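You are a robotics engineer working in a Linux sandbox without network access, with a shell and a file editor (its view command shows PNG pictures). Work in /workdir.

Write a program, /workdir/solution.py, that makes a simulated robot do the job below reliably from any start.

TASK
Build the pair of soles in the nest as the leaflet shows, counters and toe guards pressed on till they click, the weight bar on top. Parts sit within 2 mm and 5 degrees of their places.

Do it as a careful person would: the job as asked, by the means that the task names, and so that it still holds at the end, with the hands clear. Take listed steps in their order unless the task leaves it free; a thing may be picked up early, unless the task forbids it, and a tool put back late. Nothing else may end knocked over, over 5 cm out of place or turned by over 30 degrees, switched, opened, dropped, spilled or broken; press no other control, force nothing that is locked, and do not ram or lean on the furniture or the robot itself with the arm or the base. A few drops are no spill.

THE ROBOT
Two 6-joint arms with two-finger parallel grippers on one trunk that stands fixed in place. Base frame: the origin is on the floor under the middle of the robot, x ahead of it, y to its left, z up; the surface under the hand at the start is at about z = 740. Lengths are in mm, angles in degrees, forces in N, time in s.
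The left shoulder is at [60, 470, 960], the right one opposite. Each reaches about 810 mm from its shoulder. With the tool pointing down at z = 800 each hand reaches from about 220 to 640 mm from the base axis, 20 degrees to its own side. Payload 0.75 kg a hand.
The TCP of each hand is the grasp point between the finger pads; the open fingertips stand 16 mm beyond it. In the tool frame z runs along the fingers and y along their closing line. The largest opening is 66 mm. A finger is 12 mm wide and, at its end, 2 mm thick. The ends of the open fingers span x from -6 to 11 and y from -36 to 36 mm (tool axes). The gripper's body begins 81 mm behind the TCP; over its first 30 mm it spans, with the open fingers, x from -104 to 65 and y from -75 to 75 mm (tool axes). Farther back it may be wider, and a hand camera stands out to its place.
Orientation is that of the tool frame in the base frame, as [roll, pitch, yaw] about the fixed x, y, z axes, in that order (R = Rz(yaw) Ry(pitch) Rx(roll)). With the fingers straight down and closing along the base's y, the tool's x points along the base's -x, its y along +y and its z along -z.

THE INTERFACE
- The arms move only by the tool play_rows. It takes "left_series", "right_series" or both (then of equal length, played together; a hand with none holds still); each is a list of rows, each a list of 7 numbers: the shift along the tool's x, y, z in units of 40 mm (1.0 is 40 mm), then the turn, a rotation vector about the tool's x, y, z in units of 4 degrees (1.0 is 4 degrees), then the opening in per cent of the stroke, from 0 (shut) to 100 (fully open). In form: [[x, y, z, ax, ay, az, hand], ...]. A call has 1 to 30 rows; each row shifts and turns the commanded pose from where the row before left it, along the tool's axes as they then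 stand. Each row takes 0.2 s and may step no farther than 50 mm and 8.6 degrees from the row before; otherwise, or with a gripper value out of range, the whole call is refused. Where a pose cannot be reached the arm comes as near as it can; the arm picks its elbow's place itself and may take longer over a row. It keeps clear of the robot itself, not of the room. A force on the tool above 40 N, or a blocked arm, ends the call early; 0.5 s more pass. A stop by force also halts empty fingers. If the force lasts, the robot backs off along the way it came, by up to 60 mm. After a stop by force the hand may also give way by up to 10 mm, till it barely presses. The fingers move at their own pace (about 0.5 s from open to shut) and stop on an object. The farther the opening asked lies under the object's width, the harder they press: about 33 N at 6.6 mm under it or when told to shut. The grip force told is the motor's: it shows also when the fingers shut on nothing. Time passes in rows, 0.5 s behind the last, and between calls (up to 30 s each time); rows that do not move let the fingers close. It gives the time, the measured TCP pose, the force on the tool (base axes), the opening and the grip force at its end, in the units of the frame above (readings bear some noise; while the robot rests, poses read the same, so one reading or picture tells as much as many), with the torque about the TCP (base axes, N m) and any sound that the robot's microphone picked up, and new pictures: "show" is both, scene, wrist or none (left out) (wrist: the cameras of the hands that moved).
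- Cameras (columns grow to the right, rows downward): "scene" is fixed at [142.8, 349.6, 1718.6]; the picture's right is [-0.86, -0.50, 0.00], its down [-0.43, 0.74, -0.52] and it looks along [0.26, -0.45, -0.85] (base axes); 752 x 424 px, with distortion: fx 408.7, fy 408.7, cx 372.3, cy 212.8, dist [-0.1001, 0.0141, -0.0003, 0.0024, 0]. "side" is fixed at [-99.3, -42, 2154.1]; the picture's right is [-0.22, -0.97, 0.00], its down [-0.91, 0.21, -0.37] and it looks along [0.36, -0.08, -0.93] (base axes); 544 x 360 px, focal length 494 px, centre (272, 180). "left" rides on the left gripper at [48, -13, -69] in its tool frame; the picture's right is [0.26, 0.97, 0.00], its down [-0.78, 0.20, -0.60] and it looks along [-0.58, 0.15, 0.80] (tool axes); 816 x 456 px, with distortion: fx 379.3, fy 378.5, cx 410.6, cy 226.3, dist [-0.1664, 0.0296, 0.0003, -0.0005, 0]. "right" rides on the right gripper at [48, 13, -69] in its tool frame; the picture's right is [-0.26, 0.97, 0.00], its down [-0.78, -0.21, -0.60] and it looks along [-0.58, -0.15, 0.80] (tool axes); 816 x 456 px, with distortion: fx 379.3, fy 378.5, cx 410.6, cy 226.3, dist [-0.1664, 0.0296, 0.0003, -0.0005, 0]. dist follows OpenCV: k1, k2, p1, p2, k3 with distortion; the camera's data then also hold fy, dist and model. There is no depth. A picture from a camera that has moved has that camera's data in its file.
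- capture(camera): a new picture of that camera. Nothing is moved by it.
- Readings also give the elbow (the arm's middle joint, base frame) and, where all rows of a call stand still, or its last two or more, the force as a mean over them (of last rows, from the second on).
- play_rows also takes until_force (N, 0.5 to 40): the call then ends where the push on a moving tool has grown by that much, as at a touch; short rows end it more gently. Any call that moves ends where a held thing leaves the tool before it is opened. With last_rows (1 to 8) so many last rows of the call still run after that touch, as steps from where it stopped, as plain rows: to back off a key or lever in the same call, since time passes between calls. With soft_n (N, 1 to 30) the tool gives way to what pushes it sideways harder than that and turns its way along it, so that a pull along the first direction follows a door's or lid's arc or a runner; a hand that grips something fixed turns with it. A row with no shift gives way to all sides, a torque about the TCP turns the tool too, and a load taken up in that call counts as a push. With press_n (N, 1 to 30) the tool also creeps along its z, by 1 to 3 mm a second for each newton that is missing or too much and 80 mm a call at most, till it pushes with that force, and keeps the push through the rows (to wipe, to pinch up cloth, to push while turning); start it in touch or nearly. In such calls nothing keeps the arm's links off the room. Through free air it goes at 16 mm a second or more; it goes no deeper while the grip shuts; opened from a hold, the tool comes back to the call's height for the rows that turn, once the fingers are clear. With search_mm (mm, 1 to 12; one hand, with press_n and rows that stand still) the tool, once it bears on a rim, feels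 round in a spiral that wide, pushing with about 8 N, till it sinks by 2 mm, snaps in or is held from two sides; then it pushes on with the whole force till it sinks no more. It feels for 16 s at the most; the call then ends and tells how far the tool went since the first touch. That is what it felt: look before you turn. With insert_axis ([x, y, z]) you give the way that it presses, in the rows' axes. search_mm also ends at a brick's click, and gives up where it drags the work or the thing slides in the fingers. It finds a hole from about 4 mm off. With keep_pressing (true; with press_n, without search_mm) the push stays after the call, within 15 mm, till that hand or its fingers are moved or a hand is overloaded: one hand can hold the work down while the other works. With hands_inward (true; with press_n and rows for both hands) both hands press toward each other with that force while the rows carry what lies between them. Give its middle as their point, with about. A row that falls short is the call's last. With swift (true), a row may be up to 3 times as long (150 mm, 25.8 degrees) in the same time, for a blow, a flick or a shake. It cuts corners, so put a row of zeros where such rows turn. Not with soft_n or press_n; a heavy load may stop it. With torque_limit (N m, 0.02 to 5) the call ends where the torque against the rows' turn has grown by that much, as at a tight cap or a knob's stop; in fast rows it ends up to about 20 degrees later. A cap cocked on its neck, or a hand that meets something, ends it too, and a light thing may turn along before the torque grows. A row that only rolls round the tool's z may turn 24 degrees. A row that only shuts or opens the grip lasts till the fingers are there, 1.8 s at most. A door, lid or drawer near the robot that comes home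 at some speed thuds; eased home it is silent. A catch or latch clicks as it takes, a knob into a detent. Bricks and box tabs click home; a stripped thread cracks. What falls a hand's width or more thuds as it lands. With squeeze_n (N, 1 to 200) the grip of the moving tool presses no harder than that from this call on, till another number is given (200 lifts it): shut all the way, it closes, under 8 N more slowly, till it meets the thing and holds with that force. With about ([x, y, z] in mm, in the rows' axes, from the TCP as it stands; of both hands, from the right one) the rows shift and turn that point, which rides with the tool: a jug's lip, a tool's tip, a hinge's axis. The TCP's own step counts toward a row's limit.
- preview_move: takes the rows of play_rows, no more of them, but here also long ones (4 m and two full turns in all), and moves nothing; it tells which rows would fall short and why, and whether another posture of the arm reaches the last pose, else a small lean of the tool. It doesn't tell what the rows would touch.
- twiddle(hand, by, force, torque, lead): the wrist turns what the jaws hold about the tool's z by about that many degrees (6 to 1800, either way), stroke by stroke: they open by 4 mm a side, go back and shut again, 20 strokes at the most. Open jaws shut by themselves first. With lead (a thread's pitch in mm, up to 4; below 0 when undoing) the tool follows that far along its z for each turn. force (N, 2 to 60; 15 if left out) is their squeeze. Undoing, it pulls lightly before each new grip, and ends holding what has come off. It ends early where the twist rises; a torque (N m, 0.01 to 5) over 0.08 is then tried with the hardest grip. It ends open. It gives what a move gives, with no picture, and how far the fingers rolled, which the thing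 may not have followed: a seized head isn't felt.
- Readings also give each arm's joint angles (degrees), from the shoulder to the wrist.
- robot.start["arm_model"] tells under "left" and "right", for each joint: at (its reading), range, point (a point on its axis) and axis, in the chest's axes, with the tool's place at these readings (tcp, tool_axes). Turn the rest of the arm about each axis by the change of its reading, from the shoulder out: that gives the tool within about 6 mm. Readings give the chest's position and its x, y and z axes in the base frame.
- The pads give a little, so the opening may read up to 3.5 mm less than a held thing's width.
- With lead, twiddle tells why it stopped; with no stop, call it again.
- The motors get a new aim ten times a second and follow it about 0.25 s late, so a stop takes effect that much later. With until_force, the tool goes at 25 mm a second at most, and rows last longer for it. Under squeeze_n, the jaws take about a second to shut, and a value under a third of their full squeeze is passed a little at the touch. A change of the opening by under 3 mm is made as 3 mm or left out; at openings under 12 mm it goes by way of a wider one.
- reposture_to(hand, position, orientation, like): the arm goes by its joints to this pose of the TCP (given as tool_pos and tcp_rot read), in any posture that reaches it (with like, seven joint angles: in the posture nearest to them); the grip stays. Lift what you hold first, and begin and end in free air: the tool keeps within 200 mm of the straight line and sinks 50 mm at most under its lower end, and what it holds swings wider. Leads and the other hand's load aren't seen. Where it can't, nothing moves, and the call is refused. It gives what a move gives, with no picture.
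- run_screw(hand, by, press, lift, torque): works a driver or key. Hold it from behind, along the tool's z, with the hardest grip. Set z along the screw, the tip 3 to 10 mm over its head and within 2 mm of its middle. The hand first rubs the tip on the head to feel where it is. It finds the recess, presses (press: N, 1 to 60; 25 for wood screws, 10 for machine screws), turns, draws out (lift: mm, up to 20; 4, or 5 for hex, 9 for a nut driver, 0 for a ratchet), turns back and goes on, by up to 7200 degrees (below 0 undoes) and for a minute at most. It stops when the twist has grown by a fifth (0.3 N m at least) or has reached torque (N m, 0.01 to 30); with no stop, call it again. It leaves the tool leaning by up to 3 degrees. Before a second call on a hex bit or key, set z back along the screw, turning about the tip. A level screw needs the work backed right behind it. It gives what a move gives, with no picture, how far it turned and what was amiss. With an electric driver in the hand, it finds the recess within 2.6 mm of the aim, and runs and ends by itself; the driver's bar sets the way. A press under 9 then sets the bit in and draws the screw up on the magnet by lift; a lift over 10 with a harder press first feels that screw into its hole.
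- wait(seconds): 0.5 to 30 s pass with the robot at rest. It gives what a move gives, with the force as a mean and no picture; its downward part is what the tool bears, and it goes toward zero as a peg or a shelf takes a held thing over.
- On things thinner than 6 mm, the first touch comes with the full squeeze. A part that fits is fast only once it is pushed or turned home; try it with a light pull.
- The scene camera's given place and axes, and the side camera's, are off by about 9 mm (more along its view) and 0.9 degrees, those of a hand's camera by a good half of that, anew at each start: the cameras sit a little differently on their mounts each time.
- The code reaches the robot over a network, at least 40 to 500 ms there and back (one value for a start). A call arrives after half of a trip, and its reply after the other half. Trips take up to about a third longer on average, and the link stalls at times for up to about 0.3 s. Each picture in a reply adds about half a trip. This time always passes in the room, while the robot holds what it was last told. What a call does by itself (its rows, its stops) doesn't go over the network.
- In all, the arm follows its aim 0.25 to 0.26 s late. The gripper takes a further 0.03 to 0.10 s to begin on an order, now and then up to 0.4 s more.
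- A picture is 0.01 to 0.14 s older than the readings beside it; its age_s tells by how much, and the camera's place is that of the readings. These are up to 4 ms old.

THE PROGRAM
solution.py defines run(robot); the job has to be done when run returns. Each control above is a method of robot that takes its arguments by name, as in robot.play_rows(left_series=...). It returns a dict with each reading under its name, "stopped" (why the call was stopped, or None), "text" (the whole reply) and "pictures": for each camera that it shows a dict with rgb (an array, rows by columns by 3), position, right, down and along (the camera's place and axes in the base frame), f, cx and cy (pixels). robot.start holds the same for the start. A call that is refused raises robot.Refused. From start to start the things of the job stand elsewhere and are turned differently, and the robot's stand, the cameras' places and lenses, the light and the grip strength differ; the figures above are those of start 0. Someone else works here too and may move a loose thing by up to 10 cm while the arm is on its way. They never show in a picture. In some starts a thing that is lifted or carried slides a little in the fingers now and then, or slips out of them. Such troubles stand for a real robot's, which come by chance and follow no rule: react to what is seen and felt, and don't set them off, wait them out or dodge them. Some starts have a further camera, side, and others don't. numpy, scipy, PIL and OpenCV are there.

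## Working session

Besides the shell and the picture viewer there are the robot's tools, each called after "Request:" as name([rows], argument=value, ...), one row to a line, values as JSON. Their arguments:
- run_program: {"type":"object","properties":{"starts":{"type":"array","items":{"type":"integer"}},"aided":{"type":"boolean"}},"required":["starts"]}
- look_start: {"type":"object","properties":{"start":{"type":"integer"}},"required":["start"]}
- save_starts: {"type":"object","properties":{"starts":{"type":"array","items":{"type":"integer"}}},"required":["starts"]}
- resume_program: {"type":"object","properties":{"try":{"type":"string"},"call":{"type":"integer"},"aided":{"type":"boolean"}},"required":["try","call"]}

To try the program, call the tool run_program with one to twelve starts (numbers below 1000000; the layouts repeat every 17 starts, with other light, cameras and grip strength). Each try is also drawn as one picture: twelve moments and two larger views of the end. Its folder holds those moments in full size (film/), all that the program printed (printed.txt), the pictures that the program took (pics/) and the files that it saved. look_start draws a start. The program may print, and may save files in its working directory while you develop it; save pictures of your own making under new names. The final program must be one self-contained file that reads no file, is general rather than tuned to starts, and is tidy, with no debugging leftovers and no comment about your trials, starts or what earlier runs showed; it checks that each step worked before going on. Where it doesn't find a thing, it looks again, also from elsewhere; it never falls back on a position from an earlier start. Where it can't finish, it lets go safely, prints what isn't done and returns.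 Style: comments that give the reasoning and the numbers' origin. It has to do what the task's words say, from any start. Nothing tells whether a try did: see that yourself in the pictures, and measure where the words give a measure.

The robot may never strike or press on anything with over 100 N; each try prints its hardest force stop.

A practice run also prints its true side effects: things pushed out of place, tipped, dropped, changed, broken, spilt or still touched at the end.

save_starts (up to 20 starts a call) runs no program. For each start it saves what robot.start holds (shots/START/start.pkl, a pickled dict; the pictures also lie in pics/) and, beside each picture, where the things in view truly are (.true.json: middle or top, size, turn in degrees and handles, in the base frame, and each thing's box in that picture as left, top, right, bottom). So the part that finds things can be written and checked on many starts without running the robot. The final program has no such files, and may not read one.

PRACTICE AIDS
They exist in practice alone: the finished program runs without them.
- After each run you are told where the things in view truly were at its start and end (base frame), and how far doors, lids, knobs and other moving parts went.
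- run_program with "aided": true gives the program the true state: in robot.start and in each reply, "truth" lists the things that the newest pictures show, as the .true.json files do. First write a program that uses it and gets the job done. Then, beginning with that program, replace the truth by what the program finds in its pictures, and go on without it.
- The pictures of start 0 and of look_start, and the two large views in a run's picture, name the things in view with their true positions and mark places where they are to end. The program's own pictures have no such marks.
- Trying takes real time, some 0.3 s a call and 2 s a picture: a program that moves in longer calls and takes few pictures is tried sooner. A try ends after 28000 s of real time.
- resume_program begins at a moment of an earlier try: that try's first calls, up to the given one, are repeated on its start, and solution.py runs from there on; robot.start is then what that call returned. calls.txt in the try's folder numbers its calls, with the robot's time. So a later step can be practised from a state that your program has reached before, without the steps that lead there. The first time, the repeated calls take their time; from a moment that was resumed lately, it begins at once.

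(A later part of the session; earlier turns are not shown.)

```bash
cd /workdir; cat src/a_geom.py src/b_shapes.py src/e_map.py
```

```text
import contextlib
import itertools

import cv2
import numpy as np
from scipy.interpolate import CubicSpline
from scipy.spatial import cKDTree

# ---------------------------------------------------------------- geometry
# Poses are 4x4 matrices in mm. A twist is (shift, rotation vector in radians).

DEG = np.pi / 180
TABLE = 740.0
SIDES = {'left': 1, 'right': -1}  # sign of y on that side


def frame(turn=np.eye(3), at=(0, 0, 0)):
    pose = np.eye(4)
    pose[:3, :3], pose[:3, 3] = turn, at
    return pose


def rotation(vector):
    return cv2.Rodrigues(np.array(vector, float))[0]


def shift(x=0.0, y=0.0, z=0.0):
    return frame(at=(x, y, z))


def flat(x, y, z, yaw=0.0):
    return frame(rotation([0, 0, yaw]), (x, y, z))


def from_twist(twist):
    return frame(rotation(twist[3:]), twist[:3])


def to_twist(pose):
    turn = pose[:3, :3]
    sine = (turn - turn.T)[[2, 0, 1], [1, 2, 0]] / 2
    if np.trace(turn) > 2.9999:  # Rodrigues rounds tiny angles to zero
        return np.r_[pose[:3, 3], sine]
    return np.r_[pose[:3, 3], cv2.Rodrigues(turn.copy())[0].ravel()]


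def inverse(pose):
    return frame(pose[:3, :3].T, -pose[:3, :3].T @ pose[:3, 3])


def apply(pose, points):
    return np.asarray(points, float) @ pose[:3, :3].T + pose[:3, 3]


def adjoint(pose):
    """Carries a twist from the pose's own axes into its parent's."""
    turn = pose[:3, :3]
    return np.block([[turn, np.cross(pose[:3, 3], turn.T).T], [np.zeros((3, 3)), turn]])


def yaw_of(pose):
    return np.arctan2(pose[1, 0], pose[0, 0])


def tilt_of(pose):
    return np.arccos(min(1.0, abs(pose[2, 2])))


def wrap(angle, period=2 * np.pi):
    return (angle + period / 2) % period - period / 2


def norm(vectors):
    return np.linalg.norm(vectors, axis=-1)


def lift(points, z):
    return np.c_[points, np.broadcast_to(z, len(points))]


def spread(shift_mm, turn_deg):
    """Standard deviations of a twist."""
    return np.r_[np.broadcast_to(shift_mm, 3), np.broadcast_to(turn_deg, 3) * DEG]


# ---------------------------------------------------------------- shapes
# All sizes are measured on the parts from hand-camera pictures. A part's frame has its origin
# in the underside, x toward the toe. Soles are given for the right foot; the left is mirrored.

LAST = np.array([  # outline of the midsole, anticlockwise from the heel
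    (-95.6, 1.1), (-93.0, -12.5), (-82.2, -21.2), (-68.5, -24.1), (-54.4, -24.4),
    (-40.3, -24.3), (-26.3, -24.2), (-12.2, -24.9), (1.8, -26.4), (15.7, -28.7), (29.4, -32.0),
    (43.3, -34.2), (57.3, -33.4), (70.8, -29.3), (82.7, -22.0), (91.4, -11.0), (95.5, 2.4),
    (92.5, 15.9), (82.3, 25.4), (69.4, 31.0), (55.6, 33.7), (41.6, 33.8), (27.9, 30.8),
    (14.7, 25.7), (1.8, 20.2), (-12.0, 17.6), (-26.1, 17.7), (-39.9, 20.3), (-53.6, 23.7),
    (-67.6, 25.0), (-81.4, 22.8), (-92.6, 14.6)])
LAST_SPLINE = CubicSpline(np.arange(33), np.vstack([LAST, LAST[:1]]), bc_type='periodic')
POCKET_Y, PIN_Y, PIN_HEIGHT = 50.4, 112.0, 47.5
POCKET_FLOOR, POCKET_DEPTH, OUTSOLE_FLOOR = TABLE + 8.2, 3.6, 4.0
PLATE = POCKET_FLOOR + POCKET_DEPTH  # the nest's top
RECESS = {'heel cushion': (-68.3, 0.7), 'shank': (-13.4, -3.5),
          'ball pad': (50.5, 16.3), 'side pad': (41.4, -15.6)}
# Walls: x of their origin on the sole, their ends along the spline, their heights end to end.
WALLS = {'heel counter': (-70, (-5.01, 3.77), (15.1, 23.9, 30.25, 34.05, 32.0, 24.85, 15.2)),
         'toe guard': (80, (12.29, 19.25), (13.0, 17.2, 19.8, 21.1, 20.2, 17.05, 13.1))}


def period_of(kind):
    """The turn after which a thing looks the same; next to none for a round one."""
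    return {'heel cushion': 1e-9, 'side pad': 1e-9, 'ball pad': np.pi, 'shank': np.pi,
            'weight bar': np.pi}.get(kind, 2 * np.pi)


def last(offset, foot='right', at=np.arange(128) / 4):
    """The midsole's outline grown by offset, at the given places along the spline."""
    along = LAST_SPLINE(at, 1)
    outward = along[:, ::-1] * [1, -1] / norm(along)[:, None]
    return (LAST_SPLINE(at) + outward * np.reshape(offset, (-1, 1))) * [1, -SIDES[foot]]


def oval(a, b, count=40):
    angle = np.linspace(0, 2 * np.pi, count, endpoint=False)
    return np.c_[a * np.cos(angle), b * np.sin(angle)]


def box(a, b, corner, step):
    """A rectangle of half sizes a, b with round corners and a point about every step mm."""
    centres = np.array([(1, 1), (-1, 1), (-1, -1), (1, -1), (1, 1)]) * [a - corner, b - corner]
    points = []
    for k in range(4):
        angle = (k + np.arange(4) / 3) * np.pi / 2
        arc = corner * np.c_[np.cos(angle), np.sin(angle)]
        count = int(norm(centres[k + 1] - centres[k]) / step) + 2
        points += [centres[k] + arc, np.linspace(*centres[k:k + 2], count)[1:-1] + arc[-1]]
    return np.vstack(points)


class Shape:
    """What is needed to draw a thing, to find its edges and to keep the hand off it.

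    slices: level cuts (height, contours, whether it is the top face).
    ribs: rows of cross-sections; the outermost point of each lies on the silhouette.
    rims: the edges of the top face.
    """

    def __init__(self, look, slices, ribs, rims=()):
        self.look, self.slices, self.ribs, self.rims = look, slices, ribs, rims
        self.cloud = np.vstack([lift(c, z) for z, contours, _ in slices for c in contours])
        self.height = self.cloud[:, 2].max()
        self.radius = norm(self.cloud[:, :2]).max()
        self.outline = lift(slices[0][1][0], 0)
        self.by_rims = len(rims) > 0
        rows = [rim[:, None] for rim in rims] or ribs
        most = max(row.shape[1] for row in rows)
        rows = [row[:, np.arange(most) % row.shape[1]] for row in rows]
        self.edge = np.concatenate(rows)
        along = np.concatenate([np.gradient(row, axis=0, edge_order=2) for row in rows])
        self.along = along / norm(along)[..., None]

    def squashed(self, hand, share):
        """The shape of a soft part that a hand presses to this share of its width.

        The fingers hide much of a small part's rim, so that one is known by its silhouette.
        """
        def press(points):
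            across = hand[:points.shape[-1], 1]
            return points - ((points - hand[:len(across), 3]) @ across)[..., None] * across * (1 - share)

        return Shape(self.look, [(z, [press(c) for c in contours], top)
                                 for z, contours, top in self.slices],
                     [press(rib) for rib in self.ribs],
                     [press(rim) for rim in self.rims if self.radius > 30])


def slab(look, outline, height, holes=(), floor=-1.0, by_rims=False):
    """An upright prism with holes that reach down to floor, or right through."""
    levels = np.linspace(0, height, int(height / 1.6) + 2)
    slices = [(z, [outline, *(holes if z > floor else ())], z == height) for z in levels]
    ribs = [np.stack([lift(c, 0), lift(c, height)], 1) for c in slices[0][1]]
    return Shape(look, slices, ribs, [lift(c, height) for c in (outline, *holes) if by_rims])


def midsole(foot):
    cuts = {'heel cushion': oval(15.6, 15.6), 'shank': box(26.7, 7.75, 3.5, 3),
            'ball pad': oval(18.6, 11.15), 'side pad': oval(11.15, 11.15)}
    holes = [(cuts[kind] + RECESS[kind]) * [1, -SIDES[foot]] for kind in cuts]
    return slab('white', last(0, foot), 14, holes, 6, by_rims=True)


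def wall_point(kind, foot, along, across, z):
    """Points of a wall, from 0 to 1 along it and across it; z is a function of its height there."""
    origin, ends, heights = WALLS[kind]
    height = CubicSpline(np.linspace(0, 1, len(heights)), heights)(along)
    return lift(last(1.2 + 3.4 * across, foot, np.interp(along, (0, 1), ends)) - [origin, 0],
                z(height))


def wall(kind, foot):
    """A heel counter or toe guard: 3.4 mm thick, round on top, 1.2 mm clear of the midsole.

    The inner face mirrors the table, so its lower edge can't be seen and is left out.
    """
    along = np.linspace(0, 1, 41)
    section = [(0, 1), (0.22, 0.25), (0.5, 0), (0.78, 0.25), (1, 1), (1, np.inf)]
    ribs = [np.stack([wall_point(kind, foot, along, across, lambda h: np.maximum(h - down, 0))
                      for across, down in section], 1)]
    ribs += [np.stack([wall_point(kind, foot, np.full(6, end), across,
                                  lambda h: np.linspace(1.5, h[0] - 2, 6)) for across in (0, 1)], 1)
             for end in (0, 1)]
    inner, top, outer = ribs[0][:, 0, :2], ribs[0][:, 2, 2], ribs[0][:, 4, :2]
    slices = [(z, [np.vstack([inner[top >= z], outer[top >= z][::-1]])], False)
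              for z in np.linspace(0, top.max() - 0.4, int(top.max() / 1.2))]
    return Shape('blue', slices, ribs)


def nest():
    pockets = [last(5.7, foot) + [0, POCKET_Y * y] for foot, y in SIDES.items()]
    plate = slab('plate', box(115, 129, 0.5, 8), POCKET_DEPTH, pockets)
    pins = [(z, [oval(3.5, 3.5, 10) + [0, y]], False)
            for y in (PIN_Y, -PIN_Y) for z in np.linspace(POCKET_DEPTH + 2, PIN_HEIGHT, 15)]
    return Shape('plate', plate.slices + pins, plate.ribs)


SHAPES = {
    'nest': nest(),
    'weight bar': slab('steel', box(11, 125, 0.5, 5), 12,
                       [oval(4.7, 4.7, 20) + [0, y] for y in (PIN_Y, -PIN_Y)], by_rims=True),
    'shank': slab('black', box(26, 7, 3, 2), 4),
    'heel cushion': slab('orange', oval(15, 15), 8, by_rims=True),
    'ball pad': slab('red', oval(18, 10.5), 8, by_rims=True),
    'side pad': slab('yellow', oval(10.5, 10.5), 8, by_rims=True),
}
for _foot in SIDES:
    SHAPES[_foot + ' outsole'] = slab('tan', last(4.6, _foot), 10, [last(0.7, _foot)],
                                      OUTSOLE_FLOOR, by_rims=True)
    SHAPES[_foot + ' midsole'] = midsole(_foot)
    SHAPES[_foot + ' insole'] = slab('teal', last(-0.35, _foot), 4, by_rims=True)
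    SHAPES.update({f'{_foot} {kind}': wall(kind, _foot) for kind in WALLS})

# ---------------------------------------------------------------- the map

class Thing:
    """A thing and its estimated pose: value is in the room, or in the hand while it is held."""

    def __init__(self, name, pose=np.eye(4)):
        self.name, self.shape = name, SHAPES[name]
        self.kind = name.removeprefix('left ').removeprefix('right ')
        self.foot = name.split()[0] if name != self.kind else None
        self.value = self.prior = pose
        self.holder = self.grasp = None  # the arm that holds it, and how
        self.tried = []  # the (arm, grasp) pairs used on it so far
        self.clicked = self.tamped = False  # since it was last taken

    @property
    def freedom(self):
        """Scales the deviations of its pose: a round thing's yaw can't be seen, and is held still."""
        return np.r_[np.ones(5), 1 if period_of(self.kind) > 1 else 0.01]

    @property
    def pose(self):
        return self.holder.hand @ self.value if self.holder else self.value

    def offset(self):
        return to_twist(inverse(self.prior) @ self.value)

    def correct(self, step):
        self.value = self.value @ from_twist(step)


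class Map:
    """Both arms' calibrations and all things' poses, estimated together from picture edges.

    It is a Kalman filter whose update is iterated: fit() moves the values to suit some pictures
    and the priors, commit() makes the result the new priors.
    """

    WOBBLE = spread(0.3, 0.08)  # what the calibration leaves unexplained in a single picture

    def __init__(self, calibrations):
        self.calibrations, self.things, self.slots = calibrations, [], {}
        self.covariance = self.posterior = np.zeros((0, 0))
        for calibration in calibrations.values():
            self.reset(calibration, Calibration.SPREAD)

    def reset(self, node, deviation):
        """Forgets what is known of a node but its value, which is now known to this deviation."""
        if node not in self.slots:
            self.slots[node] = len(self.covariance) + np.arange(len(deviation))
            self.covariance = np.pad(self.covariance, (0, len(deviation)))
        slot = self.slots[node]
        self.covariance[slot] = self.covariance[:, slot] = 0
        self.covariance[slot, slot] = deviation ** 2
        node.prior = node.value

    def loosen(self, thing, deviation):
        self.covariance[self.slots[thing], self.slots[thing]] += (deviation * thing.freedom) ** 2

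    def put(self, thing, value, deviation, holder=None):
        if thing not in self.things:
            self.things.append(thing)
        thing.value, thing.holder, thing.shape = value, holder, SHAPES[thing.name]
        self.reset(thing, deviation * thing.freedom)

    def forget(self, thing):
        thing.value, thing.holder, thing.shape = thing.pose, None, SHAPES[thing.name]
        if thing in self.things:
            self.things.remove(thing)
        self.reset(thing, spread(1, 1))

    def hand(self, picture):
        return self.calibrations[picture.side].hand(picture.joints) @ from_twist(picture.wobble)

    def camera(self, picture):
        return self.hand(picture) @ picture.mount

    def cameras(self, pictures):
        return [self.camera(picture) for picture in pictures]

    def seen(self, picture, thing):
        """The thing's pose in the camera's frame."""
        if thing.holder and thing.holder.side == picture.side:
            return inverse(picture.mount) @ thing.value
        return inverse(self.camera(picture)) @ thing.pose

    def match(self, picture, reach, only=None):
        """Pairs things with edges. reach is in pixels, one number or a function of the thing."""
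        camera = self.camera(picture)
        scene = [(thing, camera @ self.seen(picture, thing)) for thing in self.things]
        labels = picture.draw(camera, scene)
        for number, (thing, _) in enumerate(scene):
            if (only is None or thing in only) and thing not in picture.ignored:
                pixels = reach(thing) if callable(reach) else reach
                picture.found[thing] = picture.edges(camera, scene, labels, number, pixels)

    def step(self, pictures):
        """One Gauss-Newton step on all values and on each picture's wobble."""
        size = len(self.covariance)
        matrix = np.zeros((size + 6 * len(pictures),) * 2)
        matrix[:size, :size] = np.linalg.inv(self.covariance)
        offsets = np.concatenate([node.offset() for node in self.slots])
        vector = np.r_[matrix[:size, :size] @ offsets,
                       np.concatenate([p.wobble / self.WOBBLE ** 2 for p in pictures])]
        for k, picture in enumerate(pictures):
            calibration, own = self.calibrations[picture.side], size + 6 * k + np.arange(6)
            matrix[own, own] += self.WOBBLE ** -2
            of_hand = np.c_[calibration.slopes(picture.joints), np.eye(6)]
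            for thing, edges in picture.found.items():
                if len(edges.points) < 6 or thing in picture.ignored:
                    continue
                seen, slopes, slot = self.seen(picture, thing), np.eye(6), self.slots[thing]
                if not thing.holder:
                    slopes = np.c_[slopes, -adjoint(inverse(picture.mount @ seen)) @ of_hand]
                    slot = np.r_[slot, self.slots[calibration], own]
                weight, pull = edges.evidence(seen)
                matrix[np.ix_(slot, slot)] += slopes.T @ weight @ slopes
                vector[slot] += slopes.T @ pull
        posterior = np.linalg.inv(matrix)
        step = -posterior @ vector
        self.posterior = (posterior + posterior.T)[:size, :size] / 2
        for node, slot in self.slots.items():
            node.correct(step[slot])
        for picture, change in zip(pictures, step[size:].reshape(-1, 6)):
            picture.wobble = picture.wobble + change

    def fit(self, pictures, reaches, only=None):
        for reach in reaches:
            for picture in pictures:
                self.match(picture, reach, only)
            self.step(pictures)
            self.step(pictures)

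    def commit(self):
        self.covariance = self.posterior.copy()
        for node in self.slots:
            node.prior = node.value

    def settle(self, thing, level):
        """Takes it as known that a thing lies flat on a level, which corrects the rest as well."""
        slot, pose = self.slots[thing][2:5], thing.pose
        off = to_twist(inverse(flat(*pose[:2, 3], level, yaw_of(pose))) @ pose)[2:5]
        gain = self.covariance[:, slot] @ np.linalg.inv(
            self.covariance[np.ix_(slot, slot)] + np.diag(spread(0.15, 0.05)[2:5] ** 2))
        for node, own in self.slots.items():
            node.correct(-gain[own] @ off)
        self.posterior = self.covariance - gain @ self.covariance[slot]
        self.commit()

    def revert(self, pictures):
        for picture in pictures:
            picture.wobble = np.zeros(6)
        for node in self.slots:
            node.value = node.prior

    def support(self, pictures, thing):
        """How many of the thing's edge points the pictures confirm, and how many they should."""
        pairs = [(p.found[thing], self.seen(p, thing)) for p in pictures if thing in p.found]
        return sum(e.hits(seen) for e, seen in pairs), sum(e.expected for e, _ in pairs)
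```

```bash
cd /workdir; cat src/i_bench.py src/j_grasp.py
```

```text
# ---------------------------------------------------------------- looking and moving about

# The parts in the leaflet's order, each with the foot that it goes on.
ORDER = [(kind, foot) for kind in ('outsole', 'midsole', 'shank', 'heel cushion', 'side pad',
                                   'ball pad', 'toe guard', 'heel counter', 'insole')
         for foot in SIDES] + [('weight bar', None)]
# Places (x, y, heading, pitch) from which the left camera covers its half of the table.
SURVEY = ((260, 340, -20, -15), (260, 180, -20, -15), (260, 60, -20, -15), (290, -20, -20, 0),
          (400, 40, -25, 5), (400, 100, 0, -15), (470, 220, -40, -15), (470, 340, -15, -15),
          (470, 380, 40, -15), (470, 460, 40, -15), (470, 500, 0, -15), (300, 500, 0, -15))
SURVEY_HEIGHT = 940.0
TRAVEL = POCKET_FLOOR + PIN_HEIGHT + 22  # what is carried stays this high, over the nest's pins
ON_TABLE = spread((20, 20, 0.15), (0.05, 0.05, 20))
ANYHOW = spread((20, 20, 8), (10, 10, 20))


class Bench:
    """The two arms and what is known of the table."""

    def __init__(self, robot):
        self.arms = {side: Arm(robot, side) for side in SIDES}
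        self.map = Map({side: arm.calibration for side, arm in self.arms.items()})
        self.nest, self.leaflet = Thing('nest'), None
        self.parts = [Thing(f'{foot} {kind}' if f'{foot} {kind}' in SHAPES else kind)
                      for kind, foot in ORDER]
        self.built = {}  # (kind, foot): the part that sits there
        self.bare = np.zeros(CELLS.shape[:2], bool)  # where the table itself was seen
        self.working = None  # the arm that is not parked

    def others(self, *things):
        return [other for other in self.map.things if other not in things and not other.holder]

    def missing(self):
        return [part for part in self.parts if part not in self.map.things]

    # ---- moving

    def clear_of_leaflet(self, arm, hand, margin=12):
        points = [BODY, finger_points(arm.opening)[::7]]
        points += [apply(thing.value, thing.shape.outline) for thing in self.map.things
                   if thing.holder is arm]
        return not (self.leaflet and self.leaflet.touches(apply(hand, np.vstack(points)), margin))

    def route(self, arm, goal):
        """Corners of a way up, across and to above the goal, round the leaflet if need be."""
        start = arm.calibration.hand(arm.aim)
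        if norm(goal[:2, 3] - start[:2, 3]) < 8 and norm(to_twist(inverse(start) @ goal)[3:]) < 0.2:
            return [goal]
        load = np.vstack([TIP, *(apply(thing.value, thing.shape.outline)
                                 for thing in self.map.things if thing.holder is arm)])

        def aloft(hand, inward=0, higher=0):
            rise = max(0, TRAVEL - apply(hand, load)[:, 2].min()) + higher
            return shift(*-inward * about_z(arm.bearing(hand))[:2, 0], rise) @ hand

        def ways_across():
            for inward in (0, 50, 100, 150, 200):
                yield [aloft(start, inward), aloft(goal, inward)]
            # A hand that leans far can't keep its lean on every way; then the joints go straight.
            for higher, inward in itertools.product((20, 60, 120), (0, 80)):
                ends = [arm.solve(aloft(hand, inward, higher), 0.0) for hand in (start, goal)]
                if all(end is not None for end in ends):
                    steps = np.linspace(*ends, int(abs(ends[1] - ends[0]).max() / (5 * DEG)) + 2)
                    hands = [arm.calibration.hand(joints) for joints in steps]
                    if min(apply(hand, np.vstack([load, BODY]))[:, 2].min() for hand in hands) > TRAVEL:
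                        yield hands

        for across in ways_across():
            corners = [start, aloft(start), *across, aloft(goal), goal]
            legs = [(a, b) for a, b in zip(corners, corners[1:]) if not np.allclose(a, b)]
            # The way's own ends are given, so they may lie nearer to a limit than the rest.
            poses = [pose for a, b in legs for pose in arm.between(a, b, 25)
                     if min(norm((pose - end)[:2, 3]) for end in (start, goal)) > 1]
            joints = [arm.solve(pose, 1.5 * DEG) for pose in poses]
            if (all(q is not None for q in joints)
                    and all(abs(p - q).max() < 25 * DEG for p, q in zip(joints, joints[1:]))
                    and all(self.clear_of_leaflet(arm, pose, 8) for pose in poses)):
                return [b for _, b in legs]
        raise Setback('no free way there')

    def park(self, arm):
        arm.move(*self.route(arm, hand_pose((330, 520 * SIDES[arm.side], 1000))), grip=STROKE)
        self.working = None

    def go(self, arm, goal, **options):
        """Brings an arm down on a pose, with the other one out of the way."""
        if self.working not in (None, arm):
            self.park(self.working)
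        self.working = arm
        arm.land(*self.route(arm, raised(goal, 20))[:-1], goal, **options)

    def viewpoints(self, arm, point, distance):
        """Hand poses, handiest first, that show the point just over the fingertips."""
        target = arm.mount[:3, 3] * [1, 0, 1] + distance * about_y(-20 * DEG)[:, 2]
        bearing = arm.bearing(shift(*point))
        views = []
        for turn, pitch in itertools.product(range(-135, 136, 15), (-15, 0, 12, 24)):
            hand = hand_pose(point, bearing + turn * DEG, pitch * DEG) @ shift(*-target)
            joints = arm.solve(raised(hand, 20))
            if (joints is not None and arm.solve(hand) is not None and hand[2, 3] > TRAVEL
                    and self.clear_of_leaflet(arm, hand, 20)):
                views.append((norm(joints - arm.joints) + abs(pitch) / 25, len(views), hand))
        return [hand for *_, hand in sorted(views)]

    def views(self, point, distance, count, arms=None, apart=40 * DEG):
        """Up to count (arm, pose) pairs that show a point from different sides."""
        arms = arms or sorted(self.arms.values(), key=lambda arm: norm(
            arm.linkage.shoulder[:2] - point[:2]) - 80 * (arm is self.working))
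        chosen = []
        for arm in arms:
            for hand in self.viewpoints(arm, point, distance):
                if len(chosen) < count and all(
                        abs(wrap(heading_of(hand) - heading_of(h))) > apart for _, h in chosen):
                    chosen.append((arm, hand))
        return chosen

    def pictures_from(self, views):
        pictures = []
        for arm, hand in views:
            self.go(arm, hand, grip=STROKE, show=True)
            pictures.append(Picture(arm, *arm.snapshot()))
        return pictures

    def survey_views(self, arm, turn=0):
        y = SIDES[arm.side]
        hands = [hand_pose((x, out * y, SURVEY_HEIGHT), (heading + turn) * y * DEG, pitch * DEG)
                 for x, out, heading, pitch in SURVEY]
        return [(arm, hand) for hand in hands if arm.solve(raised(hand, 20), 4 * DEG) is not None
                and self.clear_of_leaflet(arm, hand)]

    # ---- finding

    def lay(self, thing, pose):
        """Enters a thing: flat on the table or the nest, unless it may lie on something else."""
        under = at_cells(heights(self.others(thing)), footprint(thing, pose))
        if thing is self.nest:
            self.map.put(thing, flat(*pose[:2, 3], POCKET_FLOOR, yaw_of(pose)), ON_TABLE)
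        elif np.mean(abs(under - PLATE) < 1) > 0.6 and under.max() < PLATE + 1 and abs(pose[2, 3] - PLATE) < 5:
            self.map.put(thing, flat(*pose[:2, 3], PLATE, yaw_of(pose)), ON_TABLE)
        elif (thing.kind in ('shank', 'insole') or under.max() > TABLE + 1  # these two have rests
              or abs(pose[2, 3] - TABLE) > 9 or tilt_of(pose) > 12 * DEG):
            self.map.put(thing, pose, ANYHOW)
        else:
            self.map.put(thing, flat(*pose[:2, 3], TABLE, yaw_of(pose)), ON_TABLE)

    def find(self, things, pictures, above=0.0):
        """Searches the pictures for those things that are not on the map, and enters them."""
        for picture in pictures if self.leaflet else ():
            self.leaflet.blot_out(picture, self.map.camera(picture))
        for look in ('plate', 'tan', 'white', 'teal', 'steel', 'black', 'blue', 'orange', 'red',
                     'yellow'):  # things that may hide others come first
            missing = [t for t in things if t.shape.look == look and t not in self.map.things]
            views = list(zip(pictures, self.map.cameras(pictures)))
            groups = [(name, group) for name, thing in {t.name: t for t in missing}.items()
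                      for group in sightings(views, thing, above, self.others())]
            for name, group in sorted(groups, key=lambda pair: -sum(s.worth for s in pair[1])):
                thing = next((t for t in missing if t.name == name), None)
                if thing and sum(s.worth for s in group) > 0.45 and self.is_new(thing, group[0]):
                    self.enter(thing, group)
                    missing.remove(thing)
            if groups:
                for _ in range(5):
                    self.map.step(pictures)

    def is_new(self, thing, sighting):
        """Whether a sighting is not the leaflet, the side of another thing, or a like one found before."""
        picture, edges = next(iter(sighting.edges.items()))
        camera = self.map.camera(picture)
        if self.leaflet and self.leaflet.touches(
                np.linspace(sighting.pose[:3, 3], camera[:3, 3], 60), 5):
            return False
        underside = footprint(thing, sighting.pose)
        if thing.kind == 'shank' and np.mean(
                at_cells(heights(self.others()), underside) > underside[:, 2] + 4) > 0.15:
            return False
        labels = picture.draw(camera, [
            (other, other.pose) for other in self.map.things if other.shape.look == thing.shape.look])
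        taken = cv2.dilate(labels * (labels != FINGER), np.ones((9, 9)))
        return np.mean(at_pixels(taken, edges.pixels) > 0) < 0.45

    def enter(self, thing, group):
        self.lay(thing, group[0].pose)
        for sighting in group:
            # A part that looks the same when turned may have been fitted the other way round.
            turn = yaw_of(sighting.pose) - yaw_of(thing.pose)
            for picture, edges in sighting.edges.items():
                edges.points = edges.points @ about_z(turn - wrap(turn, period_of(thing.kind))).T
                picture.found[thing] = edges

    def note_bare_table(self, picture):
        camera = self.map.camera(picture)
        points = apply(inverse(camera), lift(CELLS.reshape(-1, 2), TABLE))
        pixels = project(points)
        grey = picture.image[..., 1] / picture.table_grey()
        plain = (norm(chroma_of(picture.image)) < 0.09) & (grey > 0.6) & (picture.fingers == 0)
        self.bare |= (in_view(pixels) & at_pixels(plain, pixels)
                      & (norm(points) < 2 * (camera[2, 3] - TABLE))).reshape(self.bare.shape)

    def survey(self):
        """Calibrates the cameras and arms, and finds the nest, the leaflet and the parts."""
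        for arm in self.arms.values():
            self.park(arm)
        pictures = []
        for turn in (0, 25, -25):
            for arm in self.arms.values():
                shots = []
                for _, hand in self.survey_views(arm, turn):
                    self.go(arm, hand, grip=STROKE, show=True)
                    shots.append(arm.snapshot())
                images = [rgb for rgb, _, _ in shots]
                arm.balance = white_balance(images)
                arm.mount = find_mount(arm.side, arm.opening, images)
                pictures += [Picture(arm, *shot) for shot in shots]
            self.find([self.nest], pictures)
            if self.nest in self.map.things:
                break
        else:
            raise Setback('the nest is nowhere to be seen')
        self.leaflet = Leaflet(pictures, self.map.cameras(pictures), self.nest.pose)
        # More views of the nest, from several sides, tell the joints' errors apart.
        for arm in sorted(self.arms.values(), key=lambda arm: arm is not self.working):
            for view in self.views(self.nest.pose[:3, 3], 270, 3, [arm]):
                pictures += self.pictures_from([view])
                for reach in (36, 24, 16, 10, 6):
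                    self.map.match(pictures[-1], reach)
                    self.map.step(pictures)
        self.map.fit(pictures, (5, 3))
        self.find(self.parts, pictures)
        self.map.fit(pictures, (6, 3))
        self.leaflet = Leaflet(pictures, self.map.cameras(pictures), self.nest.pose)
        self.map.commit()
        for picture in pictures:
            self.note_bare_table(picture)

    def absorb(self, pictures, reach=12, wanted=()):
        """Refines the map with new pictures, and searches them for the wanted things.

        A thing that a picture doesn't bear out may have been nudged; if that doesn't explain it,
        it is left out of that picture.
        """
        for thing in self.map.things:
            self.map.loosen(thing, spread((0.05, 0.05, 0.01), (0, 0, 0.03)))
        doubted = set()
        while True:
            self.map.fit(pictures, (reach, reach * 2 // 3, 5, 3))
            amiss = [(picture, thing) for picture in pictures for thing in self.map.things
                     if thing not in picture.ignored and 0 <= self.borne_out([picture], thing) < 0.35]
            if not amiss:
                break
            self.map.revert(pictures)
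            for picture, thing in amiss:
                if thing in doubted or thing is self.nest:
                    picture.ignored.add(thing)
            for thing in {thing for _, thing in amiss} - doubted - {self.nest}:
                self.map.loosen(thing, spread((1.5, 1.5, 0), (0, 0, 1)))
                doubted.add(thing)
        for above in (0, 22):  # on the table, or as high as the soles in the nest
            if any(thing not in self.map.things for thing in wanted):
                self.find(wanted, pictures, above)
                self.map.fit(pictures, (5, 3))
        self.map.commit()
        for picture in pictures:
            self.note_bare_table(picture)

    def borne_out(self, pictures, thing):
        """The share of a thing's edges that the pictures confirm; -1 if too little of it shows."""
        hits, expected = self.map.support(pictures, thing)
        if expected < 12:
            return -1
        return 0 if all(thing in picture.ignored for picture in pictures) else hits / expected

    def hunt(self, thing, near=None):
        """Looks for a thing where it was last, on the large things, and all over the table."""
        self.map.forget(thing)
        places = [] if near is None else [(near, 200, 3), (near, 320, 4)]
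        places += [(base.pose[:3, 3], 230, 2) for base in self.others()
                   if base.shape.radius > 90 and thing.kind == 'shank']
        rounds = [lambda at=at, rest=rest: self.views(np.r_[at[:2], TABLE + 10], *rest)
                  for at, *rest in places]
        rounds += [lambda arm=arm, turn=turn: self.survey_views(arm, turn)
                   for turn in (20, -20) for arm in self.arms.values()]
        for views in rounds:
            pictures = self.pictures_from(views())
            if pictures:
                self.absorb(pictures, wanted=self.missing())
            note('  hunt', thing.name, len(pictures), thing in self.map.things and thing.pose[:3, 3], picture=pictures[0] if pictures else None)
            if thing in self.map.things:
                return

# ---------------------------------------------------------------- choosing a grasp

WAIST = (-20.0, -3.4)  # where a right sole is narrowest and its sides are parallel
# Per kind: the fingertips' height over its underside, and how far it sinks below its seat's rim.
# A wall is taken high enough for the inner finger to stay clear of the midsole.
HOLD = {'outsole': (4.0, POCKET_DEPTH), 'midsole': (5.0, 6.0), 'shank': (0.5, 4.0),
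        'heel cushion': (2.0, 8.0), 'side pad': (2.0, 8.0), 'ball pad': (2.0, 8.0),
        'toe guard': (12.0, 8.0), 'heel counter': (18.0, 8.0), 'insole': (0.7, 26.0),
        'weight bar': (3.0, PIN_HEIGHT - 22)}
PITCHES = (0, 10, -10, 20, -20, 28, -28, 35, -35, 42, -42, 47, 52, 57)  # till the body meets the table
LEEWAY = 11.0  # the fingers open by this much more than the width of what they take
BAR_WEIGHT, BAR_LEVERAGE = 5.0, 485.0  # farther out than this, the shoulder barely lifts the bar
FACE = np.mgrid[-3.5:8.5:13j, 0:0:1j, -8:16:49j].reshape(3, -1).T  # a finger's inner face


class Grasp:
    """A hand's pose in a thing's frame, the width between the fingers, and a cost."""

    def __init__(self, tips, heading, pitch, top, width, cost, leeway=LEEWAY, rough=False):
        # A leaning finger has one corner lower. The middle of what it touches goes to the point,
        # since a curved wall turns in the pinch until it stands square there.
        face = apply(hand_pose((0, 0, 0), heading, pitch), FACE)
        lowest = face[:, 2].min()
        middle = face[face[:, 2] <= lowest + top - tips[2]].mean(0)
        self.hand = hand_pose(tips - np.r_[middle[:2], lowest], heading, pitch)
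        self.tips, self.width, self.opening = tips[2], width, min(width + leeway, STROKE)
        self.rough = rough  # the thing may turn in the fingers, so this only serves to fetch it
        self.cost = cost + (pitch / (20 * DEG)) ** 2 + 0.5 * (pitch < 0)


def grasps(thing):
    """All ways to take a thing, with the closing line level."""
    kind, z, top = thing.kind, HOLD[thing.kind][0], thing.shape.height
    a, b = thing.shape.outline[:, :2].max(0)
    if kind in WALLS:  # pinched, best at the middle, where it is pressed on most evenly
        along = np.linspace(0.1, 0.9, 13)
        inner, outer = (wall_point(kind, thing.foot, along, across, lambda h: h) for across in (0, 1))
        lines = [((*(p + q)[:2] / 2, np.clip(p[2] - 10, HOLD['toe guard'][0] - 1, z)),
                  np.arctan2(*(q - p)[1::-1]) + np.pi / 2, p[2], 3.4, 70 * (t - 0.5) ** 2)
                 for p, q, t in zip(inner, outer, along)]
        lines += [((x, y, top - 7), heading, top, width, cost + 3, LEEWAY, True)  # at the edge of reach
                  for (x, y, _), heading, top, width, cost in lines if top > 26]
    elif thing.foot:
        width = {'outsole': 51.0, 'midsole': 41.8, 'insole': 40.3}[kind]
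        x, y = WAIST[0], -SIDES[thing.foot] * WAIST[1]
        lines = [((x, y, z), 0, top, width, 0)]
        # Next to the robot's base the hand has no room to open wide, but can pinch one side.
        for thick, tips in {'outsole': [(3.9, 5.5)], 'midsole': [(13.2, 11)]}.get(kind, ()):
            lines += [((x, y + side * (width - thick) / 2, tips), 0, top, thick, 12, LEEWAY, True)
                      for side in (-1, 1)]
    elif kind == 'weight bar':
        lines = [((0, 0, z), np.pi / 2, top, 2 * a, 0)]
    elif period_of(kind) < 1:
        lines = [((0, 0, z), heading * DEG, top, 2 * a, 0) for heading in range(0, 180, 20)]
    else:  # across, or else end to end
        lines = [((0, 0, z), 0, top, 2 * b, 0), ((0, 0, z), np.pi / 2, top, 2 * a, 4)]
    if kind in ('shank', 'ball pad'):
        lines += [((0, 0, z), turn * DEG, top, 2 * b, 12 + abs(turn) / 5, LEEWAY + abs(turn) / 3, True)
                  for turn in (-35, -18, 18, 35)]
    if kind == 'shank':  # it may lie in a tight place
        lines += [((x, 0, z), 0, top, 2 * b, 2 + abs(x) / 8 + (LEEWAY - leeway) / 2, leeway)
                  for x in (-18, -9, 0, 9, 18) for leeway in (LEEWAY, 6)]
    if thing.pose[2, 3] > TABLE + 3 and kind not in WALLS:  # it may be half sunk into something
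        lines += [((x, y, z + rise), heading, top, width, cost + 2 * rise, *rest)
                  for (x, y, _), heading, _, width, cost, *rest in lines
                  for rise in (1.5, 3, 4.5) if z + rise <= top - 1.5]
    return [Grasp(tips, heading + flip, pitch * DEG, *rest)
            for tips, heading, *rest in lines for flip in (0, np.pi) for pitch in PITCHES]


def touches(thing):
    """All ways to set the shut fingertips on a thing's top, near its highest end."""
    rim = thing.shape.outline * (0.94 if thing.foot else 0.6) + [0, 0, thing.shape.height]
    point = rim[apply(thing.pose, rim)[:, 2].argmax()]
    return [Grasp(point, heading * DEG, pitch * DEG, point[2] + 0.1, 0, 0, 0)
            for heading in range(0, 360, 30) for pitch in PITCHES]


def turns_of(kind):
    """The turns that leave a thing as it was."""
    step = max(period_of(kind), 30 * DEG)
    return [flat(0, 0, 0, yaw) for yaw in np.arange(0, 2 * np.pi - 0.01, step)]


class Planner:
    """Weighs grasps for one thing against the arms' reach and whatever stands around."""

    def __init__(self, bench, thing, ways=grasps):
        self.bench, self.thing, self.grasps = bench, thing, ways(thing)
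        self.heights = heights(bench.others(thing))
        self.near, self.far = grown(self.heights, 2), grown(self.heights, 8)
        known = grown(heights(bench.others()), 4) > TABLE
        self.unknown = grown((~bench.bare & ~known).astype('u1'), 3)

    def strain(self, arm, hand):
        """The cost of a pose to an arm: infinite out of reach, high near a limit."""
        joints = arm.solve(hand, 2.1 * DEG)
        if joints is None or arm.solve(raised(hand, TRAVEL + 40 - hand[2, 3]), 2.1 * DEG) is None:
            return np.inf
        spare = np.minimum(joints - arm.linkage.low, arm.linkage.high - joints).min()
        return (max(0, 1 - spare / (20 * DEG)) * 4 + 5 * (arm.solve(hand, 4 * DEG) is None)
                + max(0, 1 - (joints[2] - arm.linkage.crank) / (60 * DEG)) * 5
                + max(0, arm.leverage(hand) - BAR_LEVERAGE) / 30 * (self.thing.kind == 'weight bar'))

    def crowding(self, arm, hand, opening):
        """The cost of what stands near the hand: infinite if it would be touched."""
        fingers, body = apply(hand, finger_points(opening)), apply(hand, BODY)
        level = np.maximum(fingers[:, 2], fingers[:, 2].min() + 2)
        if ((at_cells(self.heights, fingers) > level).any()
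                or (at_cells(self.far, body) > body[:, 2] - 8).any()
                or self.bench.leaflet.touches(np.vstack([body, fingers]), 6)):
            return np.inf
        low = fingers[fingers[:, 2] < TABLE + 14]
        return (5 * (at_cells(self.near, fingers) > level).any()
                + 1.5 * (at_cells(self.far, fingers) > level + 2).any()
                + 3 * at_cells(self.unknown, low).sum() / max(len(low), 1)
                + 3 * at_cells(self.unknown, body[body[:, 2] < TABLE + 30]).any()
                + 2 * self.bench.leaflet.touches(body, 25))

    def best(self, start, goals, exact=True):
        """The cheapest (cost, arm, grasp, goal) that takes the thing from start to one of goals."""
        options = []
        for arm, grasp in itertools.product(self.bench.arms.values(), self.grasps):
            first = np.inf if exact and grasp.rough else grasp.cost + self.strain(arm, start @ grasp.hand)
            # A grasp that has not led to the goal before makes way for one that is nearly as good.
            first += 2 * sum(arm is other and abs(grasp.hand - tried.hand)[:3, :3].max() < 0.2
                             for other, tried in self.thing.tried)
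            for k, goal in enumerate(goals if first < np.inf else ()):
                turn = abs(wrap(yaw_of(goal) - yaw_of(start)))
                cost = first + 2 * self.strain(arm, goal @ grasp.hand) + 0.2 * turn
                if cost < np.inf:
                    options.append((cost, arm, grasp, k))
        best = (np.inf, None, None, None)
        for cost, arm, grasp, k in sorted(options, key=lambda option: option[0]):
            if cost >= best[0]:
                break
            cost += self.crowding(arm, start @ grasp.hand, grasp.opening)
            if cost < best[0]:
                cost += self.crowding(arm, goals[k] @ grasp.hand, grasp.opening)
            if cost < best[0]:
                best = (cost, arm, grasp, k)
        return best

    def free_spots(self):
        """Poses on the bare table where the thing has room, with the fingers, in the arms' middle."""
        taken = grown(((self.heights > TABLE) | (self.unknown > 0)).astype('u1'), 12)
        spots = []
        for x, y, yaw in itertools.product(range(240, 560, 20), range(-400, 401, 20),
                                           np.arange(0, period_of(self.thing.kind), np.pi / 4)):
            pose = flat(x, y, TABLE, yaw)
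            if not at_cells(taken, footprint(self.thing, pose)).any():
                spots.append(pose)
        return spots

    def by_way_of_table(self, start, goals=()):
        """The cheapest way to a spot from which the goals are in reach: (cost, arm, grasp, spot)."""
        best = (np.inf, None, None, None)
        if self.best(start, [start], exact=False)[0] == np.inf:
            return best
        shoulders = np.array([arm.linkage.shoulder[:2] for arm in self.bench.arms.values()])
        if not goals:
            shoulders = shoulders[None, norm(shoulders - start[:2, 3]).argmin()]
        spots = sorted(self.free_spots(), key=lambda pose: max(
            norm(shoulders - pose[:2, 3]).max(), 400) + 0.2 * norm(start[:2, 3] - pose[:2, 3]))
        for tried, spot in enumerate(spots[:120]):
            if tried >= 16 and best[0] < np.inf:
                break
            cost, arm, grasp, _ = self.best(start, [spot], exact=False)
            if cost < best[0] and goals:
                cost += self.best(spot, goals)[0]
            if cost < best[0]:
                best = (cost, arm, grasp, spot)
        return best

    def slid_nearer(self):
        """The hand's pose after the shortest slide over bare table that lets it lift the held bar."""
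        arm, outline = self.thing.holder, apply(self.thing.pose, self.thing.shape.outline)
        options = [(max(arm.leverage(arm.hand), BAR_LEVERAGE), arm.hand)]
        for angle in np.arange(0, 360, 10) * DEG:
            for way in range(10, 201, 10):
                move = shift(*way * about_z(angle)[:, 0])
                hand, swept = move @ arm.hand, apply(move, outline)
                if ((at_cells(self.far, swept) > TABLE).any() or at_cells(self.unknown, swept).mean() > 0.1
                        or arm.solve(hand, 2 * DEG) is None or not self.bench.clear_of_leaflet(arm, hand, 6)):
                    break
                options.append((max(arm.leverage(hand), BAR_LEVERAGE) + way / 100, hand))
        return min(options, key=lambda option: option[0])[1]

    def spot_for_held(self):
        """A near and easy spot where the hand can set down what it holds."""
        arm, grasp, best = self.thing.holder, self.thing.grasp, (np.inf, None)
        costs = [(norm((spot - self.thing.pose)[:2, 3]) / 50 + self.strain(arm, spot @ grasp.hand), spot)
                 for spot in self.free_spots()]
        for cost, spot in sorted(costs, key=lambda pair: pair[0]):
            if cost < best[0]:
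                cost += self.crowding(arm, spot @ grasp.hand, grasp.opening)
                best = (cost, spot) if cost < best[0] else best
        if best[1] is None:
            raise Setback('there is no room to set it down')
        return best[1]
```

```bash
cd /workdir; ls runs | tail -15; cat tmp/s.sh; grep -v servo runs/029_start19/out.txt | cut -c1-220 | head -150
```

```text
023_start16
023_start4
024_start12
025_start17
025_start19
025_start20
025_start21
025_start26
025_start27
025_start29
025_start31
026_start26
027_start21
028_start19
029_start19
#!/bin/bash
# usage: s.sh run from to [all]
f=$(ls -d /workdir/runs/$1*)/out.txt
awk -v a=$2 -v b=$3 '($1+0>=a && $1+0<=b && $1 ~ /^[0-9]+$/){p=1} ($1 ~ /^[0-9]+$/ && $1+0>b){p=0} p' $f | sed -E 's/np.float64\((-?[0-9]+\.[0-9]{0,2})[0-9e-]*\)/\1/g; s/ +/ /g; s/\[ /[/g; s/ \]/]/g' | (if [ -z "$4" ]; then grep -v -E "servo| dip "; else cat; fi) | cut -c1-170
restoring ['/workdir/runs/025_start19/ck/0463_1075.5.pkl', '/workdir/runs/028_start19/ck/0463_1075.5.pkl'] /workdir/runs/029_start19
 463  1076 heel counter right [ 539.49 -336.76  739.92] cost 0.03 right 0.0
 464  1080  view (76, 80) [-0.07 -0.03 -0.01  0.01 -0.01 -0.47] [ 539.42 -336.78  739.9 ]
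 465  1083  view (60, 61) [-0.11  0.11 -0.02  0.   -0.01  0.58] [ 539.33 -336.65  739.88]
 468  1089    dip 0.43 0.2
 469  1090  grip 3.5 3.4 30.0 [-0.17  0.    0.83] 0.3
 471  1095  held (49, 49) [-0.    0.44 -0.36 -0.05  0.01  0.23] 3.5 [-0.07 -0.28 -0.03 -0.02  0.02  0.04]
 476  1102  held (44, 47) [ 0.11  0.   -0.28 -0.13 -0.2   0.25] 3.5 [-0.07 -0.29  0.09  0.01 -0.01 -0.01]
 477  1104    dip 0.45 1.9
 478  1106  held (43, 48) [ 0.1   0.08  0.04  0.47 -0.48 -0.37] 3.5 [-0.03  0.02 -0.09 -0.01  0.    0.02]
 478  1106   down [1.05 0.88] 3.1 [ 0.34  0.63  0.27  0.65 -0.6  -0.6 ]
 479  1107    press (0, 0) 14 [-1.1 -0.5 10.1] [ 270.95 -143.3   793.24] False
 480  1108    press (0, 0) 18 [ 2.3  6.  14.4] [ 270.43 -143.39  792.34] False
 481  1109    press (0, 0) 22 [-0.9 -1.1 14. ] [ 270.24 -143.49  792.34] False
 482  1110    press (0, 0) 26 [ 0.6  2.3 21.1] [ 270.25 -143.49  792.15] False
 483  1111    press (0, 0) 30 [ 0.3  1.7 24.4] [ 270.15 -143.59  792.15] False
 484  1112    press (0, 0) 34 [ 0.3  1.5 28. ] [ 270.15 -143.59  792.05] False
 485  1113    press (7, 0) 34 [ 4.9 -1.4 25.9] [ 269.54 -143.59  791.96] False
 486  1114    press (0, 7) 34 [-0.5  7.  26.1] [ 269.65 -144.2   792.07] False
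 487  1116    press (-7, 0) 34 [-8.2 -1.  25. ] [ 270.05 -144.4   792.07] False
 488  1116    press (0, -7) 34 [ 1.2 -3.1 27. ] [ 269.97 -144.    792.08] False
 490  1120  held (45, 47) [ 0.18  0.11 -0.16 -0.02  0.21 -0.08] 3.5 [-0.57 -0.36 -0.78 -0.13  0.02  0.21]
 496  1128  held (45, 46) [ 0.02  0.08 -0.    0.19 -0.15 -0.21] 3.5 [-0.36 -0.35 -0.29 -0.08  0.04  0.13]
 497  1130    dip 1.51 2.2
 498  1131    dip -0.07 0.7
 499  1132  held (50, 50) [-0.02  0.02 -0.2  -0.02 -0.03  0.41] 3.5 [ 0.05 -0.35 -0.07  0.02  0.04  0.06]
 499  1132   down [1.43 1.02] 2.0 [-0.12  1.03  0.79  0.32 -0.16  0.64]
 500  1134    dip -0.01 1.7
 501  1136    press (0, 0) 14 [-3.5 -4.  10.6] [ 269.85 -143.78  792.82] False
 502  1136    press (0, 0) 18 [ 1.1  3.4 14.7] [ 269.75 -143.78  792.42] False
 503  1138    press (0, 0) 22 [-3.3 -2.4 17. ] [ 269.65 -143.97  792.02] False
 504  1139    press (0, 0) 26 [ 1.1  3.8 23.1] [ 269.65 -143.97  791.92] False
 505  1140    press (0, 0) 30 [ 1.4  5.5 30.4] [ 269.65 -143.97  791.82] False
 506  1141    press (0, 0) 30 [ 1.7  5.3 30.8] [ 269.65 -143.97  791.72] False
 507  1142    press (7, 0) 30 [ 6.5  1.1 26.9] [ 269.16 -143.77  791.73] False
 508  1143    press (0, 7) 34 [ 0.6 10.7 29.8] [ 269.45 -144.27  791.63] False
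 509  1144    press (-7, 0) 34 [-8.3 -1.6 26.5] [ 269.74 -144.57  791.63] False
 510  1145    press (0, -7) 34 [-1.9 -4.5 27.3] [ 269.75 -144.17  791.63] False
 512  1148  held (47, 48) [ 0.29  0.06 -0.06  0.08  0.11 -0.32] 3.5 [-0.4  -0.22  0.04 -0.04  0.14  0.19]
 515  1153  held (46, 49) [-0.05  0.09 -0.12  0.07  0.01 -0.15] 3.5 [-0.63 -0.12  0.1  -0.07  0.11  0.19]
 518  1156  held (41, 47) [-0.    0.07  0.15  0.22 -0.1  -0.4 ] 3.5 [-0.39 -0.3   0.16 -0.09  0.12  0.17]
 521  1160  held (48, 48) [ 0.03  0.04  0.03  0.1  -0.08  0.1 ] 3.5 [-0.5  -0.49  0.05 -0.04  0.11  0.15]
 522  1162    dip 1.59 0.9
 523  1163    dip 0.4 0.8
 524  1165  held (44, 45) [-0.04  0.05 -0.09  0.17  0.09  0.09] 3.5 [-0.14 -0.55 -0.21 -0.1  -0.05  0.16]
 524  1165   down [0.93 1.62] 1.6 [-0.56 -0.62  1.33  0.36 -0.23  0.18]
 525  1167    dip 0.15 1.6
 526  1168    press (0, 0) 14 [2.  4.9 9.7] [ 269.2  -145.34  792.71] False
 527  1169    press (0, 0) 18 [ 0.7  3.4 12.4] [ 268.79 -145.44  792.22] False
 528  1170    press (0, 0) 22 [-2.6 -1.6 14.8] [ 268.69 -145.64  791.93] False
 529  1171    press (0, 0) 26 [ 0.9  5.9 20.6] [ 268.69 -145.64  791.83] False
 530  1172    press (0, 0) 30 [ 1.2  3.  24.1] [ 268.69 -145.63  791.72] False
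 531  1173    press (0, 0) 34 [ 0.   3.7 26.2] [ 268.68 -145.63  791.72] False
 532  1174    press (7, 0) 34 [ 7.2  1.8 25.3] [ 268.2  -145.23  791.24] False
 533  1175    press (0, 7) 34 [-0.6  8.7 26.2] [ 268.39 -145.63  791.23] False
 534  1176    press (-7, 0) 34 [-9.1  0.2 22.2] [ 268.79 -145.83  791.54] False
 535  1177    press (0, -7) 34 [ 1.7 -1.6 24.2] [ 268.79 -145.43  791.43] False
 537  1180  held (44, 49) [ 0.27  0.22 -0.09  0.44 -0.01 -0.03] 3.5 [-0.06 -0.3  -0.18 -0.03  0.06 -0.22]
 541  1186  held (44, 49) [-0.09 -0.04 -0.16 -0.24 -0.01 -0.68] 3.5 [-0.08 -0.11 -0.11  0.06  0.02 -0.12]
 543  1188  held (43, 47) [ 0.13  0.06 -0.09  0.11 -0.22  0.26] 3.5 [-0.14 -0.12 -0.16  0.05  0.02 -0.13]
 544  1189    dip 2.38 1.3
 545  1191    dip 0.11 0.1
 546  1192  held (44, 47) [-0.03 -0.03 -0.03 -0.16  0.08 -0.36] 3.5 [-0.09 -1.47 -0.08  0.02 -0.03  0.23]
 546  1192   down [0.54 0.48] -0.6 [-0.16  0.33  0.43 -0.02 -0.11 -0.33]
 547  1194    press (0, 0) 14 [3.2 4.1 3.8] [ 269.06 -144.95  792.99] False
 548  1195    press (0, 0) 18 [2.2 5.  8.7] [ 268.95 -145.15  792.69] False
 549  1196    press (0, 0) 22 [ 0.   1.8 10.7] [ 268.93 -145.23  792.3 ] False
 550  1197    press (0, 0) 26 [-2.8 -1.6 13.5] [ 268.64 -145.13  791.52] False
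 551  1198    press (0, 0) 30 [ 2.   4.1 18.7] [ 268.64 -145.03  791.42] False
 552  1199    press (0, 0) 34 [ 3.2  5.1 22.9] [ 268.64 -145.03  791.32] False
 553  1200    press (7, 0) 34 [ 8.2  2.9 22. ] [ 268.15 -144.84  791.22] False
 554  1201    press (0, 7) 34 [ 3.  11.4 23. ] [ 268.25 -145.24  791.22] False
 555  1202    press (-7, 0) 34 [-4.8  1.5 19.5] [ 268.66 -145.44  791.32] False
 556  1203    press (0, -7) 34 [ 4.  -1.6 23. ] [ 268.66 -144.94  791.21] False
 557  1204 SETBACK it does not go in
 561  1212   opened [-1.   -1.27  2.22]
 562  1213 heel counter right [ 300.75 -278.34  740.  ] cost 0.32 right 0.0
 563  1216  view (62, 64) [-2.26 -2.04  0.04 -0.01 -0.    3.46] [ 298.44 -280.33  740.04]
 564  1219  view (51, 60) [-0.22  0.06 -0.04  0.    0.01  0.39] [ 298.22 -280.27  740.  ]
 566  1223  grip 4.0 3.4 29.6 [0.72 0.51 0.16] 7.0
 568  1228  held (31, 44) [-0.62  0.08 -0.18 -0.21  0.39 -0.72] 4.0 [-0.1  -0.05 -0.07 -0.05  0.   -0.12]
 572  1234  held (33, 42) [ 0.06 -0.08 -0.19 -0.14  0.06  0.2 ] 4.0 [-0.15 -0.15 -0.12 -0.05  0.01 -0.12]
 576  1239  held (31, 41) [-0.01 -0.01  0.05 -0.01  0.06 -0.22] 4.0 [-0.07 -0.09 -0.09 -0.05 -0.   -0.04]
 577  1241    dip 1.69 1.2
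 578  1242    dip 0.71 1.3
 579  1244    dip 0.62 0.5
 580  1245    dip 0.21 2.7
 581  1246  held (35, 43) [ 0.23  0.21 -0.02  0.05 -0.34  0.41] 4.0 [-0.4   0.1  -0.33  0.03  0.08 -0.05]
 581  1246   down [0.35 1.59] 0.6 [-0.14 -0.04  1.07  0.27 -0.74  0.38]
 582  1248    dip 0.92 1.8
 583  1249    dip 0.63 4.6
 584  1250    dip 0.56 7.0
 585  1252    press (0, 0) 14 [ 1.   3.  16.6] [ 275.12 -135.74  792.37] False
 586  1252    press (0, 0) 18 [ 0.7  2.5 20.1] [ 275.12 -135.74  792.27] False
 587  1254    press (0, 0) 22 [ 1.   1.5 23.9] [ 275.12 -135.74  792.17] False
 588  1255    press (0, 0) 26 [ 1.5  2.8 25.8] [ 275.12 -135.74  792.17] False
 589  1256    press (0, 0) 30 [ 0.4  2.4 28.1] [ 275.02 -135.84  792.07] False
   ## heard: snap
 590  1257    press (0, 0) 34 [ 3.4  5.7 30.8] [ 275.2  -135.83  792.07] True
 591  1258   let go [ 0.49 -0.  ] [ 0.15  0.18 -0.32  0.07 -0.51  0.48]
 592  1259   opened [0.09 0.52 0.64]
 595  1267   after (150, 165) [0.64 1.37] [0.16 0.57 0.95 0.7  0.36 0.11] [ 296.03 -155.62  758.98]
 595  1267 RESULT heel counter right True
cpu 12.989348585 sim 1267.2
```

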